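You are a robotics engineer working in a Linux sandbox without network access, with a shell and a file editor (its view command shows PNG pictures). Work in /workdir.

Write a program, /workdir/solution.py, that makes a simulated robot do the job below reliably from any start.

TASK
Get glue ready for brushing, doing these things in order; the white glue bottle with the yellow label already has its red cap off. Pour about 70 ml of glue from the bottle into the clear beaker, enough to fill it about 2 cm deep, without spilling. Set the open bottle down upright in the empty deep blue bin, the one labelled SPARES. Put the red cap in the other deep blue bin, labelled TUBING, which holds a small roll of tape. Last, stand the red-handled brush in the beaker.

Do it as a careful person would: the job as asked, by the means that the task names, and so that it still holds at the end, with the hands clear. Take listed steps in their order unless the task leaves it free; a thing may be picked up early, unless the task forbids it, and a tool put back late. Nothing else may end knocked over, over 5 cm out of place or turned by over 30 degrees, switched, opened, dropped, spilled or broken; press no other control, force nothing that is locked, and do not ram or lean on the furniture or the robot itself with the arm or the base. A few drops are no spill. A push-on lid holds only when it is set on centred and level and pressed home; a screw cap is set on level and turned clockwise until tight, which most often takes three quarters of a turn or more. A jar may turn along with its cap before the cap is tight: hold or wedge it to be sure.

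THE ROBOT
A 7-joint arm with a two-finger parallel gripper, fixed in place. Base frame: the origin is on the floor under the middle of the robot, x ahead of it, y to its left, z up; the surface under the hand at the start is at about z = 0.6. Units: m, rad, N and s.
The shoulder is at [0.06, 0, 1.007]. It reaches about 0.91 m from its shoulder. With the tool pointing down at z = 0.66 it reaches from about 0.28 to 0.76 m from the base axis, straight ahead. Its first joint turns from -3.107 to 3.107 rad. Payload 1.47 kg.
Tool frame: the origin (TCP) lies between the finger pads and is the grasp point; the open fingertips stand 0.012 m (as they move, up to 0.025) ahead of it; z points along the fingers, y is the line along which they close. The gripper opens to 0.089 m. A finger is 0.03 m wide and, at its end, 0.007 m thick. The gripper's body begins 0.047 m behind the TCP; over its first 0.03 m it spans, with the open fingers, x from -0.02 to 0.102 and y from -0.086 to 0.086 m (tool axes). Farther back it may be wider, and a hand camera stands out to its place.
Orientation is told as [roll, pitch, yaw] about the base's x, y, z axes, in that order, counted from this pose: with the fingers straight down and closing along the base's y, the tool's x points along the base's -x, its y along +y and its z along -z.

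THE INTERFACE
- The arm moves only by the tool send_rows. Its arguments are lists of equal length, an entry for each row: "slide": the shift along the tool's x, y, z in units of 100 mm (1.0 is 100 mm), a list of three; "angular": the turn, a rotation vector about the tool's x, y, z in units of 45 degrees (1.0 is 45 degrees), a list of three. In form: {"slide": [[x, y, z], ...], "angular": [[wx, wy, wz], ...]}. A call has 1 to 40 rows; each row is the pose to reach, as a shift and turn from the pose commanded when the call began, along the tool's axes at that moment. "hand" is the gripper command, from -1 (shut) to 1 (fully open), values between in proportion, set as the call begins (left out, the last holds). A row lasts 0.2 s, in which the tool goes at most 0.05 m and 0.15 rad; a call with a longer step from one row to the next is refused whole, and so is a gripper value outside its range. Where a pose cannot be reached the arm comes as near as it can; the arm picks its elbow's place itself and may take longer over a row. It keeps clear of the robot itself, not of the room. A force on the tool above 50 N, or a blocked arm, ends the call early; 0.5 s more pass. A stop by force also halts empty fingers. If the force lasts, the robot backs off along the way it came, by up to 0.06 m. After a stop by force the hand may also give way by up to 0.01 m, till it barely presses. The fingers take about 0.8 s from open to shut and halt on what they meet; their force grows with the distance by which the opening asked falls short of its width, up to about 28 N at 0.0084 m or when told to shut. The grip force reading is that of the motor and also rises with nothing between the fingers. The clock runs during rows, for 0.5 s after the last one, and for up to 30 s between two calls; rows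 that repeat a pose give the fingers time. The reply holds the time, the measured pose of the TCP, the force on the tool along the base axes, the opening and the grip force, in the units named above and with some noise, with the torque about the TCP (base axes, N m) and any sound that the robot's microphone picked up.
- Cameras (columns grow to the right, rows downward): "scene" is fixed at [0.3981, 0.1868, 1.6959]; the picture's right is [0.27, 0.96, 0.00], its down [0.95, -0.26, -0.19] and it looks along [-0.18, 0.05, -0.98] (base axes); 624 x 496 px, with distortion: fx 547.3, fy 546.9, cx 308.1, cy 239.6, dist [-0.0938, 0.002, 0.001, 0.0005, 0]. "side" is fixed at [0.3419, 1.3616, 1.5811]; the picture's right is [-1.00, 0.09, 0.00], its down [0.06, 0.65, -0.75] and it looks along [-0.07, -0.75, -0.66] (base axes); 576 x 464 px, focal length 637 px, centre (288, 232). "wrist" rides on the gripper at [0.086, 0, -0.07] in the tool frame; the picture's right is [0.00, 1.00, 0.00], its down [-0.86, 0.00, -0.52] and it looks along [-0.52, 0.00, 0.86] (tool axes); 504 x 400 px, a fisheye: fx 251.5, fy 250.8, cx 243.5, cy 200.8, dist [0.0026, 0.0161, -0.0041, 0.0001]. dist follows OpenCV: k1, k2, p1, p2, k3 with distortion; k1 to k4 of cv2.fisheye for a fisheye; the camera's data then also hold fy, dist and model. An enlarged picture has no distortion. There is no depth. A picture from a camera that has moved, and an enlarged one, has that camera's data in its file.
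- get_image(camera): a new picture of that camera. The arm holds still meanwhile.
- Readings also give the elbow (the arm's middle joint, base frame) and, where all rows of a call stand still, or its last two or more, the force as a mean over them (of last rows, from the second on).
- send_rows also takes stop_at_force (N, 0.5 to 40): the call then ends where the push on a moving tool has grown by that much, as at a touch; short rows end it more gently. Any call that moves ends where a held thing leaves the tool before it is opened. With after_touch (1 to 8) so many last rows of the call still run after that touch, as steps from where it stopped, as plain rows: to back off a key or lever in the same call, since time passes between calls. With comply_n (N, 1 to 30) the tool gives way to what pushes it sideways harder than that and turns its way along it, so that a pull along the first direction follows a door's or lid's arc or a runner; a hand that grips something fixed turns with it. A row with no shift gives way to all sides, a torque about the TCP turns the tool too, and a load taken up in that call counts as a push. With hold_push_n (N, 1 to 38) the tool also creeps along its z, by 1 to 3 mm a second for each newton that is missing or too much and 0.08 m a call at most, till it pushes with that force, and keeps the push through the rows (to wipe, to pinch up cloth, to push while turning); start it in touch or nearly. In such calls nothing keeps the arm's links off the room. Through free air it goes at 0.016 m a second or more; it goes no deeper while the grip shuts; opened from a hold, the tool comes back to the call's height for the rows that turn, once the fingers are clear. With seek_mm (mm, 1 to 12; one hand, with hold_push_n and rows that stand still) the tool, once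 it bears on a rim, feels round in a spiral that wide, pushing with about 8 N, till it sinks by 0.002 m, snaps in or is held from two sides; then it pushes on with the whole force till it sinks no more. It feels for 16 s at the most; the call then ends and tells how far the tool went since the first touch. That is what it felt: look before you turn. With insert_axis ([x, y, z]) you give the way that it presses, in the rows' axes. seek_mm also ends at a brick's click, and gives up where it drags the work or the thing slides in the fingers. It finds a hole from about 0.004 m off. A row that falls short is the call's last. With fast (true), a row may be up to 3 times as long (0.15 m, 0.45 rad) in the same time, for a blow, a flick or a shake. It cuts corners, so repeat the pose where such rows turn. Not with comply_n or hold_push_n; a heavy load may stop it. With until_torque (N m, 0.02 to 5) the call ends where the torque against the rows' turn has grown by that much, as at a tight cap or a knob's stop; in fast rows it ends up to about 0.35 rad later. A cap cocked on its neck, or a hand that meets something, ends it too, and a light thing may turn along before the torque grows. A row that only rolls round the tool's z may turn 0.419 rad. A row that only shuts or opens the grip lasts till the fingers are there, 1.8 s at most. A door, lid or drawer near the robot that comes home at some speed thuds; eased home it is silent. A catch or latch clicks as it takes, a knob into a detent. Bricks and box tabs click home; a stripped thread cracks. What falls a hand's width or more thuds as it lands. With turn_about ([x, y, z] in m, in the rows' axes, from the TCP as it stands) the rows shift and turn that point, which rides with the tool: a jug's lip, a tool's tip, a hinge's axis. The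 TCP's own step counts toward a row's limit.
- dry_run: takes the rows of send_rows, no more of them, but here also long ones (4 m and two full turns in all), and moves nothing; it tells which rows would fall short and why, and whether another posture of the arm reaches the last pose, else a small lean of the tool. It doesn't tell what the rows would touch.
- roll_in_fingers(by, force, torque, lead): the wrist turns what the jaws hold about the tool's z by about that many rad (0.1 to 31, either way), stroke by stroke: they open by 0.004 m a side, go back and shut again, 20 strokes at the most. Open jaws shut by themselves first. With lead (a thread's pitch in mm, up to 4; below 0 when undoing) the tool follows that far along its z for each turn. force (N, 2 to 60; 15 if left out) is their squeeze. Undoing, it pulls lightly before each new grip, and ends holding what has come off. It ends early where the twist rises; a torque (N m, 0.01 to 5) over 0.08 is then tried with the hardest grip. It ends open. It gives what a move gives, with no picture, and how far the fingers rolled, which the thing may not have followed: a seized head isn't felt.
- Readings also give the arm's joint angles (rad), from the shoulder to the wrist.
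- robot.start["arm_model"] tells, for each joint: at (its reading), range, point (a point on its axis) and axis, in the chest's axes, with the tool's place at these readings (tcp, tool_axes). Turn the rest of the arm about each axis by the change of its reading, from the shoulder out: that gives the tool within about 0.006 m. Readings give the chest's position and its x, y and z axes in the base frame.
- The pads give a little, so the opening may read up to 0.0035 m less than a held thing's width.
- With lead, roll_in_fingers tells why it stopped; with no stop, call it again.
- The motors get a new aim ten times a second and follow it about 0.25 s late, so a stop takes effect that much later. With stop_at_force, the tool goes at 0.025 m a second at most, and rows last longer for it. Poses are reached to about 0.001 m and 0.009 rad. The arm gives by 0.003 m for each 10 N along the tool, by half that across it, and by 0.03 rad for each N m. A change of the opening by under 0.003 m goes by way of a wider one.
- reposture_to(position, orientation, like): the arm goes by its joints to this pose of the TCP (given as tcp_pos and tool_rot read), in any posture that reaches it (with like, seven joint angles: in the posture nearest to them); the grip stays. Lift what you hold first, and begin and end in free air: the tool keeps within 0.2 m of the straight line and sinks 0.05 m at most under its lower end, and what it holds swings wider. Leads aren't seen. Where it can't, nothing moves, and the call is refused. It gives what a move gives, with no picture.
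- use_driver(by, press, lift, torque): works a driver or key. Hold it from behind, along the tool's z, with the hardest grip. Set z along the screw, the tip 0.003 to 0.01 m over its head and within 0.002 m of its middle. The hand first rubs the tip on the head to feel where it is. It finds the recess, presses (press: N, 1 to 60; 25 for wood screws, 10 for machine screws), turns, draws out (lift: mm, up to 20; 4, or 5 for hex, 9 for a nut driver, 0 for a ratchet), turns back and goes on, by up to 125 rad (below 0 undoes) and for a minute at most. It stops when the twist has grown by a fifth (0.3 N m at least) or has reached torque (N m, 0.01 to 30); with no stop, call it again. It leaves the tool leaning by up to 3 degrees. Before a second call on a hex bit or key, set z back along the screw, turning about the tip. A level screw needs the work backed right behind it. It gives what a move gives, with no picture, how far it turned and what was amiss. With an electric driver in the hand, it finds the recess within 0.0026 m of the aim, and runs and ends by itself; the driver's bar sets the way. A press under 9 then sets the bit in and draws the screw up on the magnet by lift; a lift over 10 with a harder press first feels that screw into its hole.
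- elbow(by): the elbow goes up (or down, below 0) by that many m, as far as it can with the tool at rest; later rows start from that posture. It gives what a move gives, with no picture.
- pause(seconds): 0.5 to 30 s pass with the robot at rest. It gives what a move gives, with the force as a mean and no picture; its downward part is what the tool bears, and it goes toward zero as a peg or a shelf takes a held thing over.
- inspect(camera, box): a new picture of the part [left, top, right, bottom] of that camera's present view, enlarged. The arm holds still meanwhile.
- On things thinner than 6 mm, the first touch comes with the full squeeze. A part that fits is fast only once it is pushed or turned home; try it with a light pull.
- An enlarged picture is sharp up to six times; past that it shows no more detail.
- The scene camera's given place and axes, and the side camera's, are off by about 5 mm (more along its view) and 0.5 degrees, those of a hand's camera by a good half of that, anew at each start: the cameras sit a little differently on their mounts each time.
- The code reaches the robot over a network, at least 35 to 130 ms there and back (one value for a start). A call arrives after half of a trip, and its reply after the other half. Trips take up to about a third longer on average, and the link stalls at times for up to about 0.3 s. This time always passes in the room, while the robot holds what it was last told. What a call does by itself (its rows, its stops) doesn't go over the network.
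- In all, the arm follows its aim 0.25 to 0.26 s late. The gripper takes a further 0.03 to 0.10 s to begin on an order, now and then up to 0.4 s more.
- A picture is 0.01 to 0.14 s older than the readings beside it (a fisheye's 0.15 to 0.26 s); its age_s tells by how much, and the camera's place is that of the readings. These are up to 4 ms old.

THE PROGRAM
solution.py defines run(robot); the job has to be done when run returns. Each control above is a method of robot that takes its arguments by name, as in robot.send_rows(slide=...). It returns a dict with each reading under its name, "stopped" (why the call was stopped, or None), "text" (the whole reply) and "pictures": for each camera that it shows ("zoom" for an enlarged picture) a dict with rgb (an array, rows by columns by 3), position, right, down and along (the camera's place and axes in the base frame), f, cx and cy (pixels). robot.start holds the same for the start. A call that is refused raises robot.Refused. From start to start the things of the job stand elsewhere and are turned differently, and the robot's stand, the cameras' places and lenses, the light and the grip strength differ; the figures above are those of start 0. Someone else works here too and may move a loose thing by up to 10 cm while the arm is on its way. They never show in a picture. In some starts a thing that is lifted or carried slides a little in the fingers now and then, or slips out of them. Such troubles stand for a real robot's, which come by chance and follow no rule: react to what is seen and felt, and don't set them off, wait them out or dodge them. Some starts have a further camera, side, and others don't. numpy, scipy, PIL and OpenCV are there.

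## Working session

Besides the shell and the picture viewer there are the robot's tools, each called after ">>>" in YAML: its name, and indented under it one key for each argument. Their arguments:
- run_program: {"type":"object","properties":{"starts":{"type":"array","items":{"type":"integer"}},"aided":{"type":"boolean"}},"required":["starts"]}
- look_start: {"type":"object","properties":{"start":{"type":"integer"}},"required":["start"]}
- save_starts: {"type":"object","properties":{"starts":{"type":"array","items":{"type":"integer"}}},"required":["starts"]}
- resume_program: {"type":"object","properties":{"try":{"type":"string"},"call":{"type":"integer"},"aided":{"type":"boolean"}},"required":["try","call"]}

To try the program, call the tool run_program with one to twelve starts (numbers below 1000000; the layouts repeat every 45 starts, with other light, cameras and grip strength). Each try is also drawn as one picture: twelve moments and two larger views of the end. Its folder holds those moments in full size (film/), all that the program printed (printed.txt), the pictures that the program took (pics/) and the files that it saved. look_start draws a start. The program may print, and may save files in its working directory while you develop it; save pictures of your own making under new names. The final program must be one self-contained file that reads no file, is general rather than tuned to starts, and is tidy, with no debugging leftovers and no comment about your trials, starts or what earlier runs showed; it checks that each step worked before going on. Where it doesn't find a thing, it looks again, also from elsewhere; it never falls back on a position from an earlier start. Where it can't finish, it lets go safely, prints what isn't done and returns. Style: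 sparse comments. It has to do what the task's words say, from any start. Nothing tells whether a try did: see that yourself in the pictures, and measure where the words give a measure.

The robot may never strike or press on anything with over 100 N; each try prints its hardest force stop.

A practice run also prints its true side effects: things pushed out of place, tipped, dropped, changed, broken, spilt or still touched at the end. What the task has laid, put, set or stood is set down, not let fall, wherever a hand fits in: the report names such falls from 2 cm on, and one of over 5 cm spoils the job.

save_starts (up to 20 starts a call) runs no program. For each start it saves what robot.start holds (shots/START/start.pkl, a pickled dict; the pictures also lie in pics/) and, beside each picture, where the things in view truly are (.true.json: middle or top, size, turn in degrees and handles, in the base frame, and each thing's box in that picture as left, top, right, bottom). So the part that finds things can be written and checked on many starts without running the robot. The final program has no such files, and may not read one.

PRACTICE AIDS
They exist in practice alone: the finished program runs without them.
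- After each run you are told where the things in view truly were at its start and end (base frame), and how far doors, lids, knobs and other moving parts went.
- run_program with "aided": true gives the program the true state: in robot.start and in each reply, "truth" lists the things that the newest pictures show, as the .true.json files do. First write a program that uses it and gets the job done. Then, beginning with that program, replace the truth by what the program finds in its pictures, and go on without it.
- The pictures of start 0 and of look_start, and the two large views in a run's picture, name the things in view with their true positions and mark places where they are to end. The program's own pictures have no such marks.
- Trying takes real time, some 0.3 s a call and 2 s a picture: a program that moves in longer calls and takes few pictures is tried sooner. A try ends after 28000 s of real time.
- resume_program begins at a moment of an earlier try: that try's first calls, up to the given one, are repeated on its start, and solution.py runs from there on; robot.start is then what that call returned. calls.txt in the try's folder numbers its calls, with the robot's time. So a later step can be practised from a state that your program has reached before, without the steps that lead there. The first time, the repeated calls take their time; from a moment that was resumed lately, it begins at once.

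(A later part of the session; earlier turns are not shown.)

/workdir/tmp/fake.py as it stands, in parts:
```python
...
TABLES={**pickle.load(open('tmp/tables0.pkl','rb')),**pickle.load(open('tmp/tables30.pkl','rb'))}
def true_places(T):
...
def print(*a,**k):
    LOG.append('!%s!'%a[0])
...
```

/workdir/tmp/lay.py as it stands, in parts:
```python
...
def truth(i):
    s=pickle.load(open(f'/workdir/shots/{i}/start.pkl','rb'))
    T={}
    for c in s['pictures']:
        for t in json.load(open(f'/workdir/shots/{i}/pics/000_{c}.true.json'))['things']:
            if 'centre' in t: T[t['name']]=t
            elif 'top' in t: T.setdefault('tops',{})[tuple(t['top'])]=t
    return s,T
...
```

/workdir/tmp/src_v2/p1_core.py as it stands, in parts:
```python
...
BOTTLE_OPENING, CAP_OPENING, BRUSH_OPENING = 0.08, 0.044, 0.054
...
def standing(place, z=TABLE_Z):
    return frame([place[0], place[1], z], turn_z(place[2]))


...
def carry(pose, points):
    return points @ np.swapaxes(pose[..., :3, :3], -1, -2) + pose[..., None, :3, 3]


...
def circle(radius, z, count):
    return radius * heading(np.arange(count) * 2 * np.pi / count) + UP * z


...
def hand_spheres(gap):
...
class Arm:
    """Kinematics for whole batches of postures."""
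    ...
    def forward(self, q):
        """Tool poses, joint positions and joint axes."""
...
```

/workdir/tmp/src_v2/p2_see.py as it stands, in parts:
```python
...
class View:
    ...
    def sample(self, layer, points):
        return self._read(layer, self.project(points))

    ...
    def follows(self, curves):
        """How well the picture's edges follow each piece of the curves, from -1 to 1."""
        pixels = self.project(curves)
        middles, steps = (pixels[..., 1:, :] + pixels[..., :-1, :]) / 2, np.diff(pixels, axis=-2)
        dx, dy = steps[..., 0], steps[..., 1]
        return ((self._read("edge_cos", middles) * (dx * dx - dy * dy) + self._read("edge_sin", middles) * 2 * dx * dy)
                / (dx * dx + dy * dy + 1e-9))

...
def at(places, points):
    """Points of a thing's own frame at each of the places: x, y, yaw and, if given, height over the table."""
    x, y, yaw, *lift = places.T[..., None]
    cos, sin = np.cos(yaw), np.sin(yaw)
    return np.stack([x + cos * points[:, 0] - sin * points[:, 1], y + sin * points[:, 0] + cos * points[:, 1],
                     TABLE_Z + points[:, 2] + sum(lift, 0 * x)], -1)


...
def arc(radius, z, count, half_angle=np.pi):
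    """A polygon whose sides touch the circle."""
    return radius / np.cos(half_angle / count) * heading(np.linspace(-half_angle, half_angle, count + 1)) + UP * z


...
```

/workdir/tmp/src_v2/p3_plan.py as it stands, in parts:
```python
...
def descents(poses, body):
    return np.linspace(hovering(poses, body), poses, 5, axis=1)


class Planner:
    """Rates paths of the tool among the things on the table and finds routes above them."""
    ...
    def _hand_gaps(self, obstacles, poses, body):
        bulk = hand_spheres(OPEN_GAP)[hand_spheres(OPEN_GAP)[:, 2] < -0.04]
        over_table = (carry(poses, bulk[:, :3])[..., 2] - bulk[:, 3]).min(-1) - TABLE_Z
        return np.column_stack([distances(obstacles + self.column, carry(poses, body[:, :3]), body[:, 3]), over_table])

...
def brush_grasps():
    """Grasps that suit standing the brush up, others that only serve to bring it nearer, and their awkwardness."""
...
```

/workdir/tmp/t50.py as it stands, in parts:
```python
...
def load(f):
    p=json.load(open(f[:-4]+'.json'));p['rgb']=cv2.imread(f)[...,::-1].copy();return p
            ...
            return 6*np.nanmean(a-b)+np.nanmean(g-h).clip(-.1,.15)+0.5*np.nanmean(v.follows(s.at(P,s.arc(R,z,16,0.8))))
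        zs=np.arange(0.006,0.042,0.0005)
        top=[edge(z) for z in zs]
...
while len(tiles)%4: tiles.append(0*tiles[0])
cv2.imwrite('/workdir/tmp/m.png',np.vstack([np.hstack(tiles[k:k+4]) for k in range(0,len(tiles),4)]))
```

View /workdir/tmp/m.png

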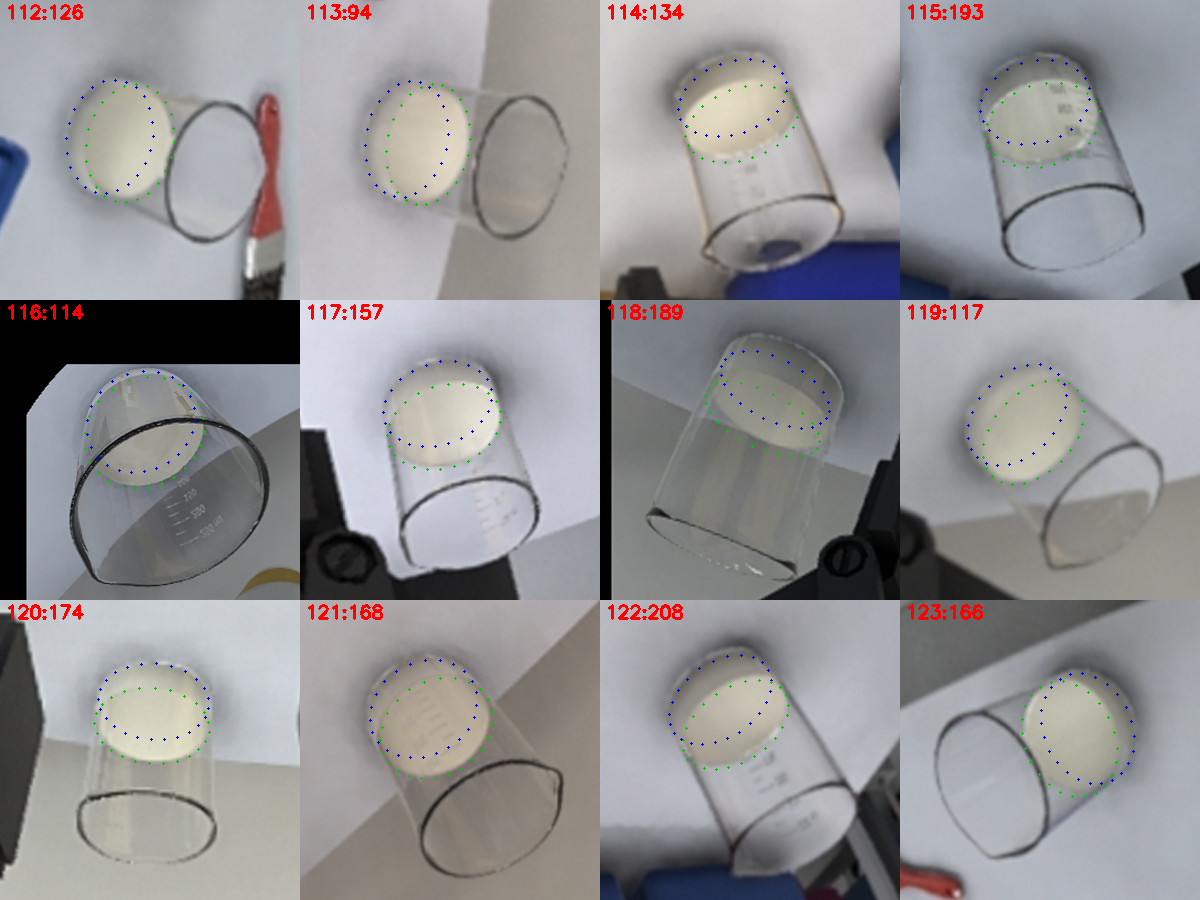

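```bash
cd /workdir && python3 - <<'EOF'
s=open('tmp/t50.py').read()
i=s.index("        zs=np.arange(0.006,0.042,0.0005)");j=s.index("    if res:")
s=s[:i]+'''        if el>52 or int(f.split('/')[-1][:3])<=POURED: continue
        filled=np.nanmean(v.sample('cream',s.at(P,s.circle(0.015,0.02,8))))-np.nanmedian(v.sample('cream',s.at(P,s.circle(0.06,0.0,24))))
        if filled<0.03: continue
        def fit(z,r):
            far=np.nanmean(v.sample('cream',s.at(P,s.arc(r-.0015,z,16,1.3)))-v.sample('cream',s.at(P,s.arc(r+.0015,z,16,1.3))))
            Q=pl[None]
            near=np.nanmean(v.sample('grey',s.at(Q,s.arc(r-.0015,z,16,1.0)))-v.sample('grey',s.at(Q,s.arc(r+.0015,z,16,1.0))))
            return 4*far+2*near+0.5*np.nanmean(v.follows(s.at(Q,s.arc(r,z,32))))
        sc,z,r=max((fit(z,r),z,r) for z in np.arange(0.014,0.031,0.0005) for r in np.arange(0.030,0.0356,0.0005))
        res.append((int(f.split('/')[-1][:3]),round(el),round(dist,2),z*1e3,r*1e3,sc,1,f,pl,v))
    good=res
    print(st,len(good),'surface over table mm',np.round([r[3] for r in good],1),'radius',np.round([r[4] for r in good],1))
'''+s[j:]
open('tmp/t51.py','w').write(s.replace("cv2.imwrite('/workdir/tmp/m.png'","0 and cv2.imwrite('/workdir/tmp/m.png'"))
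EOF
OMP_NUM_THREADS=1 python3 tmp/t51.py 027 "{112:(.425,.589),113:(.578,.379),114:(.42,.464),115:(.432,.317),116:(.633,.434),117:(.341,.242),118:(.452,.353),119:(.513,-.124),120:(.662,.384),121:(.554,.323),122:(.285,.386),123:(.459,.259)}" 2>&1 | grep -v Warn; ls; ls shots | head -3; python3 -c "
import json,glob
f=sorted(glob.glob('/workdir/shots/*/pics/*scene.true.json'))[0]
for t in json.load(open(f)) if isinstance(json.load(open(f)),list) else [json.load(open(f))]: print(str(t)[:300])"
```

```text
112 1 surface over table mm [15.5] radius [35.5]
113 1 surface over table mm [15.5] radius [35.5]
114 4 surface over table mm [14. 21. 18. 18.] radius [35.5 31.5 33.5 34. ]
115 6 surface over table mm [15.  21.5 15.5 21.5 20.  19.5] radius [35.5 32.5 35.5 32.  34.  33.5]
116 0 surface over table mm [] radius []
117 5 surface over table mm [15.5 21.5 22.5 23.  20. ] radius [35.5 32.5 32.  32.  34. ]
118 6 surface over table mm [14.5 19.  19.  20.5 15.  21. ] radius [35.5 33.5 33.5 32.5 35.5 32.5]
119 2 surface over table mm [16.  16.5] radius [35.5 35.5]
120 2 surface over table mm [16.5 24. ] radius [35.5 30. ]
121 7 surface over table mm [14.  16.  15.5 15.5 18.  15.  14.5] radius [35.5 35.5 35.5 35.5 35.5 35.5 35.5]
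122 10 surface over table mm [15.5 24.  17.  17.  20.  18.  18.5 17.5 20.  20. ] radius [35.5 31.  35.5 35.5 33.5 35.5 35.5 35.5 33.5 33. ]
123 3 surface over table mm [19.  19.5 20. ] radius [33.5 33.  33. ]
build.sh
exp
pics
runs
shots
solution.py
src
start0
tmp
0
1
10
{'time_s': 0.0, 'things': [{'name': 'glue bottle', 'centre': [0.342, 0.117, 0.666], 'size': [0.052, 0.052, 0.132], 'yaw': 20.0, 'tilt': 0, 'foot_top_z': [0.6, 0.732], 'box': [248, 312, 280, 341]}, {'name': 'lab beaker', 'centre': [0.279, 0.429, 0.647], 'size': [0.075, 0.071, 0.095], 'yaw': -130.0, '
```

>>> run_program:
  starts: [124,125,126,127,128,129,130,131,132,133,134,135]

```text
start 124: the program ran to its end; ended at 638 s after 218 calls; force stops 0; side effects: none; picture: runs/028_start124/film.png
truly, at the start (base frame, m): glue bottle middle [0.234, 0.462, 0.666], turned -161.0 degrees; lab beaker middle [0.442, 0.393, 0.647], turned -95.0 degrees; shelf bin top [0.162, 0.626, 0.604], turned -135.0 degrees; glue bottle cap middle [0.242, 0.253, 0.608], turned -135.0 degrees; shelf bin top [0.042, 0.506, 0.604], turned -135.0 degrees; glue brush middle [0.46, 0.55, 0.606], turned 108.0 degrees
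truly, at the end (base frame, m): glue bottle middle [0.152, 0.651, 0.67], turned 100.0 degrees; lab beaker middle [0.442, 0.393, 0.647], turned -95.0 degrees; shelf bin top [0.162, 0.626, 0.604], turned -135.0 degrees; glue bottle cap middle [0.04, 0.47, 0.612], turned -74.0 degrees; shelf bin top [0.042, 0.506, 0.604], turned -135.0 degrees; glue brush middle [0.454, 0.379, 0.678], turned 135.0 degrees; spares bin middle [0.162, 0.626, 0.662], turned -135.0 degrees
Poured 77 ml by weight.
Trying again: the cap slipped out of the fingers.
All four steps are done.

start 125: the program ran to its end; ended at 590 s after 216 calls; force stops 0; side effects: none; picture: runs/028_start125/film.png
truly, at the start (base frame, m): glue bottle middle [0.325, 0.212, 0.666], turned -28.0 degrees; lab beaker middle [0.416, 0.367, 0.647], turned -66.0 degrees; shelf bin top [0.293, 0.495, 0.604], turned -135.0 degrees; glue bottle cap middle [0.373, 0.122, 0.608], turned -135.0 degrees; shelf bin top [0.172, 0.375, 0.604], turned -135.0 degrees; glue brush middle [0.643, 0.516, 0.606], turned -81.0 degrees; tubing bin middle [0.172, 0.375, 0.662], turned -135.0 degrees; insulating tape middle [0.13, 0.417, 0.613], turned -135.0 degrees; spares bin middle [0.293, 0.495, 0.662], turned -135.0 degrees; maroon dust sheet middle [-0.145, 0.564, 0.67]
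truly, at the end (base frame, m): glue bottle middle [0.283, 0.519, 0.67], turned 96.0 degrees; lab beaker middle [0.416, 0.367, 0.647], turned -66.0 degrees; shelf bin top [0.293, 0.495, 0.604], turned -135.0 degrees; glue bottle cap middle [0.172, 0.339, 0.612], turned -41.0 degrees; shelf bin top [0.172, 0.375, 0.604], turned -135.0 degrees; glue brush middle [0.401, 0.37, 0.678], turned -16.0 degrees; spares bin middle [0.293, 0.495, 0.662], turned -135.0 degrees; tubing bin middle [0.172, 0.375, 0.662], turned -135.0 degrees; blue parts bin middle [0.45, 0.661, 0.637], turned -124.0 degrees; insulating tape middle [0.13, 0.417, 0.613], turned -135.0 degrees; spanner middle [0.463, 0.652, 0.608], turned -47.0 degrees
Trying again: the bottle slipped out of the fingers.
Poured 74 ml by weight.
All four steps are done.

start 126: the program ran to its end; ended at 442 s after 184 calls; force stops 0; side effects: none; picture: runs/028_start126/film.png
truly, at the start (base frame, m): glue bottle middle [0.353, 0.124, 0.666], turned 111.0 degrees; lab beaker middle [0.33, 0.324, 0.647], turned 178.0 degrees; shelf bin top [0.254, 0.59, 0.604], turned 57.0 degrees; glue bottle cap middle [0.309, 0.186, 0.608], turned -135.0 degrees; shelf bin top [0.109, 0.438, 0.604], turned -135.0 degrees; glue brush middle [0.522, 0.395, 0.606], turned -67.0 degrees
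truly, at the end (base frame, m): glue bottle middle [0.289, 0.567, 0.67], turned 18.0 degrees; lab beaker middle [0.33, 0.324, 0.647], turned 178.0 degrees; shelf bin top [0.254, 0.59, 0.604], turned 57.0 degrees; glue bottle cap middle [0.154, 0.447, 0.612], turned 159.0 degrees; shelf bin top [0.109, 0.438, 0.604], turned -135.0 degrees; glue brush middle [0.311, 0.324, 0.678], turned 0.0 degrees; tubing bin middle [0.109, 0.438, 0.662], turned -135.0 degrees; spares bin middle [0.254, 0.59, 0.662], turned 57.0 degrees; insulating tape middle [0.066, 0.481, 0.613], turned -135.0 degrees
Poured 65 ml by weight.
All four steps are done.

start 127: the program ran to its end; ended at 435 s after 176 calls; force stops 0; side effects: none; picture: runs/028_start127/film.png
truly, at the start (base frame, m): glue bottle middle [0.507, 0.352, 0.666], turned -43.0 degrees; lab beaker middle [0.395, 0.376, 0.647], turned 28.0 degrees; shelf bin top [0.202, 0.624, 0.604], turned 42.0 degrees; glue bottle cap middle [0.327, 0.168, 0.608], turned -135.0 degrees; shelf bin top [0.126, 0.421, 0.604], turned -135.0 degrees; glue brush middle [0.583, 0.507, 0.606], turned 37.0 degrees
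truly, at the end (base frame, m): glue bottle middle [0.211, 0.603, 0.67], turned 18.0 degrees; lab beaker middle [0.395, 0.376, 0.647], turned 28.0 degrees; glue bottle cap middle [0.122, 0.382, 0.612], turned 91.0 degrees; shelf bin top [0.126, 0.421, 0.604], turned -135.0 degrees; glue brush middle [0.383, 0.388, 0.678], turned -42.0 degrees; tubing bin middle [0.126, 0.421, 0.662], turned -135.0 degrees; spares bin middle [0.202, 0.624, 0.662], turned 42.0 degrees; blue parts bin middle [0.405, 0.706, 0.637], turned -124.0 degrees; spanner middle [0.417, 0.697, 0.608], turned -47.0 degrees; insulating tape middle [0.084, 0.463, 0.613], turned -135.0 degrees
Poured 65 ml by weight.
All four steps are done.

start 128: the program ran to its end; ended at 444 s after 177 calls; force stops 0; side effects: none; picture: runs/028_start128/film.png
truly, at the start (base frame, m): glue bottle middle [0.386, 0.242, 0.666], turned 148.0 degrees; lab beaker middle [0.315, 0.431, 0.647], turned -135.0 degrees; shelf bin top [0.217, 0.612, 0.604], turned 66.0 degrees; glue bottle cap middle [0.256, 0.239, 0.608], turned -135.0 degrees; shelf bin top [0.056, 0.491, 0.604], turned -135.0 degrees; glue brush middle [0.547, 0.489, 0.606], turned 138.0 degrees
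truly, at the end (base frame, m): glue bottle middle [0.253, 0.594, 0.67], turned 84.0 degrees; lab beaker middle [0.315, 0.431, 0.647], turned -135.0 degrees; shelf bin top [0.217, 0.612, 0.604], turned 66.0 degrees; glue bottle cap middle [0.044, 0.446, 0.612], turned -40.0 degrees; shelf bin top [0.056, 0.491, 0.604], turned -135.0 degrees; glue brush middle [0.306, 0.445, 0.678], turned -66.0 degrees; spares bin middle [0.217, 0.612, 0.662], turned 66.0 degrees; tubing bin middle [0.056, 0.491, 0.662], turned -135.0 degrees; insulating tape middle [0.013, 0.534, 0.613], turned -135.0 degrees; blue parts bin middle [0.334, 0.778, 0.637], turned -124.0 degrees; spanner middle [0.346, 0.769, 0.608], turned -47.0 degrees
Poured 69 ml by weight.
All four steps are done.

start 129: the program ran to its end; ended at 394 s after 161 calls; force stops 0; side effects: none; picture: runs/028_start129/film.png
truly, at the start (base frame, m): glue bottle middle [0.312, 0.442, 0.666], turned -45.0 degrees; lab beaker middle [0.528, 0.441, 0.647], turned -112.0 degrees; shelf bin top [0.195, 0.706, 0.604], turned -125.0 degrees; glue bottle cap middle [0.255, 0.31, 0.608], turned -135.0 degrees; shelf bin top [0.055, 0.563, 0.604], turned -135.0 degrees; glue brush middle [0.47, 0.615, 0.606], turned -64.0 degrees; tubing bin middle [0.055, 0.563, 0.662], turned -135.0 degrees; insulating tape middle [0.013, 0.605, 0.613], turned -135.0 degrees; spares bin middle [0.195, 0.706, 0.662], turned -125.0 degrees; maroon dust sheet middle [-0.145, 0.635, 0.67]
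truly, at the end (base frame, m): glue bottle middle [0.178, 0.718, 0.67], turned 59.0 degrees; lab beaker middle [0.528, 0.441, 0.647], turned -112.0 degrees; shelf bin top [0.195, 0.706, 0.604], turned -125.0 degrees; glue bottle cap middle [0.055, 0.526, 0.612], turned 90.0 degrees; shelf bin top [0.055, 0.563, 0.604], turned -135.0 degrees; glue brush middle [0.536, 0.652, 0.606], turned -43.0 degrees; spares bin middle [0.195, 0.706, 0.662], turned -125.0 degrees; tubing bin middle [0.055, 0.563, 0.662], turned -135.0 degrees; insulating tape middle [0.013, 0.605, 0.613], turned -135.0 degrees; blue parts bin middle [0.334, 0.849, 0.637], turned -124.0 degrees; spanner middle [0.346, 0.839, 0.608], turned -47.0 degrees
Poured 69 ml by weight.
Trying again: something has moved at the brush.
Trying again: there is no safe way to the brush.
Trying again: there is no safe way to the brush.
Trying again: there is no safe way to the brush.
Trying again: there is no safe way to the brush.
Stopped: there is no safe way to the brush. Not done: standing the brush in the beaker.

start 130: the program ran to its end; ended at 680 s after 327 calls; force stops 0; side effects: none; picture: runs/028_start130/film.png
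truly, at the start (base frame, m): glue bottle middle [0.362, 0.269, 0.666], turned -42.0 degrees; lab beaker middle [0.508, 0.448, 0.647], turned 35.0 degrees; shelf bin top [0.259, 0.472, 0.604], turned -135.0 degrees; glue bottle cap middle [0.339, 0.099, 0.608], turned -135.0 degrees; shelf bin top [0.139, 0.351, 0.604], turned -135.0 degrees; glue brush middle [0.619, 0.361, 0.606], turned -57.0 degrees; tubing bin middle [0.139, 0.351, 0.662], turned -135.0 degrees; insulating tape middle [0.097, 0.394, 0.613], turned -135.0 degrees; spares bin middle [0.259, 0.472, 0.662], turned -135.0 degrees; maroon dust sheet middle [-0.109, 0.529, 0.67]
truly, at the end (base frame, m): glue bottle middle [0.245, 0.487, 0.67], turned 45.0 degrees; lab beaker middle [0.508, 0.448, 0.647], turned 35.0 degrees; shelf bin top [0.259, 0.472, 0.604], turned -135.0 degrees; glue bottle cap middle [0.136, 0.315, 0.612], turned -38.0 degrees; shelf bin top [0.139, 0.351, 0.604], turned -135.0 degrees; glue brush middle [0.519, 0.464, 0.678], turned -122.0 degrees; blue parts bin middle [0.418, 0.637, 0.637], turned -124.0 degrees; spanner middle [0.43, 0.628, 0.608], turned -47.0 degrees; spares bin middle [0.259, 0.472, 0.662], turned -135.0 degrees
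Poured 70 ml by weight.
Trying again: the cap slipped out of the fingers.
Trying again: the cap slipped out of the fingers.
Trying again: the brush slipped out of the fingers.
All four steps are done.

start 131: the program ran to its end; ended at 457 s after 193 calls; force stops 0; side effects: none; picture: runs/028_start131/film.png
truly, at the start (base frame, m): glue bottle middle [0.383, 0.153, 0.666], turned 40.0 degrees; lab beaker middle [0.466, 0.294, 0.647], turned 67.0 degrees; shelf bin top [0.245, 0.509, 0.604], turned 51.0 degrees; glue bottle cap middle [0.306, 0.137, 0.608], turned -135.0 degrees; shelf bin top [0.106, 0.389, 0.604], turned -135.0 degrees; glue brush middle [0.585, 0.429, 0.606], turned 88.0 degrees
truly, at the end (base frame, m): glue bottle middle [0.266, 0.495, 0.67], turned 140.0 degrees; lab beaker middle [0.466, 0.294, 0.647], turned 67.0 degrees; shelf bin top [0.245, 0.509, 0.604], turned 51.0 degrees; glue bottle cap middle [0.097, 0.342, 0.612], turned -20.0 degrees; shelf bin top [0.106, 0.389, 0.604], turned -135.0 degrees; glue brush middle [0.474, 0.28, 0.678], turned 116.0 degrees; spares bin middle [0.245, 0.509, 0.662], turned 51.0 degrees; tubing bin middle [0.106, 0.389, 0.662], turned -135.0 degrees
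Poured 72 ml by weight.
All four steps are done.

start 132: the program ran to its end; ended at 393 s after 155 calls; force stops 0; side effects: none; picture: runs/028_start132/film.png
truly, at the start (base frame, m): glue bottle middle [0.356, 0.31, 0.666], turned 153.0 degrees; lab beaker middle [0.684, 0.448, 0.647], turned -54.0 degrees; shelf bin top [0.253, 0.648, 0.604], turned 46.0 degrees; glue bottle cap middle [0.392, 0.222, 0.608], turned -135.0 degrees; shelf bin top [0.191, 0.474, 0.604], turned -135.0 degrees; glue brush middle [0.486, 0.426, 0.606], turned -76.0 degrees
truly, at the end (base frame, m): glue bottle middle [0.272, 0.643, 0.67], turned -83.0 degrees; lab beaker middle [0.684, 0.448, 0.647], turned -54.0 degrees; shelf bin top [0.253, 0.648, 0.604], turned 46.0 degrees; glue bottle cap middle [0.186, 0.438, 0.612], turned 99.0 degrees; shelf bin top [0.191, 0.474, 0.604], turned -135.0 degrees; glue brush middle [0.689, 0.463, 0.678], turned -104.0 degrees; spanner middle [0.482, 0.751, 0.608], turned -47.0 degrees
Poured 65 ml by weight.
All four steps are done.

start 133: the program ran to its end; ended at 524 s after 189 calls; force stops 0; side effects: none; picture: runs/028_start133/film.png
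truly, at the start (base frame, m): glue bottle middle [0.286, -0.45, 0.666], turned 103.0 degrees; lab beaker middle [0.446, -0.3, 0.647], turned -122.0 degrees; shelf bin top [0.584, -0.133, 0.604], turned 135.0 degrees; glue bottle cap middle [0.211, -0.213, 0.608], turned 135.0 degrees; shelf bin top [0.464, -0.013, 0.604], turned 135.0 degrees; glue brush middle [0.478, -0.496, 0.606], turned -9.0 degrees; spares bin middle [0.584, -0.133, 0.662], turned 135.0 degrees; tubing bin middle [0.464, -0.013, 0.662], turned 135.0 degrees; insulating tape middle [0.506, 0.03, 0.613], turned 135.0 degrees; blue parts bin middle [0.75, -0.291, 0.637], turned 146.0 degrees; spanner middle [0.74, -0.304, 0.608], turned -137.0 degrees
truly, at the end (base frame, m): glue bottle middle [0.594, -0.119, 0.67], turned -152.0 degrees; lab beaker middle [0.446, -0.3, 0.647], turned -122.0 degrees; shelf bin top [0.584, -0.133, 0.604], turned 135.0 degrees; glue bottle cap middle [0.418, -0.004, 0.612], turned 112.0 degrees; shelf bin top [0.464, -0.013, 0.604], turned 135.0 degrees; glue brush middle [0.461, -0.296, 0.678], turned -161.0 degrees; spares bin middle [0.584, -0.133, 0.662], turned 135.0 degrees; tubing bin middle [0.464, -0.013, 0.662], turned 135.0 degrees; blue parts bin middle [0.75, -0.291, 0.637], turned 146.0 degrees; spanner middle [0.74, -0.304, 0.608], turned -137.0 degrees; insulating tape middle [0.506, 0.03, 0.613], turned 135.0 degrees
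Poured 70 ml by weight.
All four steps are done.

start 134: the program ran to its end; ended at 522 s after 185 calls; force stops 0; side effects: none; picture: runs/028_start134/film.png
truly, at the start (base frame, m): glue bottle middle [0.319, 0.293, 0.666], turned -111.0 degrees; lab beaker middle [0.586, 0.417, 0.647], turned 52.0 degrees; shelf bin top [0.195, 0.593, 0.604], turned -135.0 degrees; glue bottle cap middle [0.275, 0.22, 0.608], turned -135.0 degrees; shelf bin top [0.075, 0.472, 0.604], turned -135.0 degrees; glue brush middle [0.48, 0.473, 0.606], turned -124.0 degrees
truly, at the end (base frame, m): glue bottle middle [0.185, 0.614, 0.67], turned -16.0 degrees; lab beaker middle [0.586, 0.417, 0.647], turned 52.0 degrees; shelf bin top [0.195, 0.593, 0.604], turned -135.0 degrees; glue bottle cap middle [0.065, 0.429, 0.612], turned -30.0 degrees; shelf bin top [0.075, 0.472, 0.604], turned -135.0 degrees; glue brush middle [0.602, 0.411, 0.678], turned 154.0 degrees
Poured 71 ml by weight.
All four steps are done.

start 135: the program ran to its end; ended at 468 s after 187 calls; force stops 0; side effects: none; picture: runs/028_start135/film.png
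truly, at the start (base frame, m): glue bottle middle [0.342, 0.117, 0.666], turned 20.0 degrees; lab beaker middle [0.279, 0.429, 0.647], turned -130.0 degrees; shelf bin top [0.146, 0.604, 0.604], turned -139.0 degrees; glue bottle cap middle [0.22, 0.204, 0.608], turned -135.0 degrees; shelf bin top [0.02, 0.457, 0.604], turned -135.0 degrees; glue brush middle [0.589, 0.363, 0.606], turned -106.0 degrees; tubing bin middle [0.02, 0.457, 0.662], turned -135.0 degrees; spares bin middle [0.146, 0.604, 0.662], turned -139.0 degrees; insulating tape middle [-0.023, 0.499, 0.613], turned -135.0 degrees; maroon dust sheet middle [-0.18, 0.529, 0.67]
truly, at the end (base frame, m): glue bottle middle [0.141, 0.599, 0.67], turned -49.0 degrees; lab beaker middle [0.279, 0.429, 0.647], turned -130.0 degrees; glue bottle cap middle [0.009, 0.413, 0.612], turned -40.0 degrees; shelf bin top [0.02, 0.457, 0.604], turned -135.0 degrees; glue brush middle [0.266, 0.44, 0.678], turned -45.0 degrees; spares bin middle [0.146, 0.604, 0.662], turned -139.0 degrees; tubing bin middle [0.02, 0.457, 0.662], turned -135.0 degrees; blue parts bin middle [0.298, 0.743, 0.637], turned -124.0 degrees; spanner middle [0.311, 0.733, 0.608], turned -47.0 degrees; insulating tape middle [-0.023, 0.499, 0.613], turned -135.0 degrees
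Poured 69 ml by weight.
All four steps are done.
```

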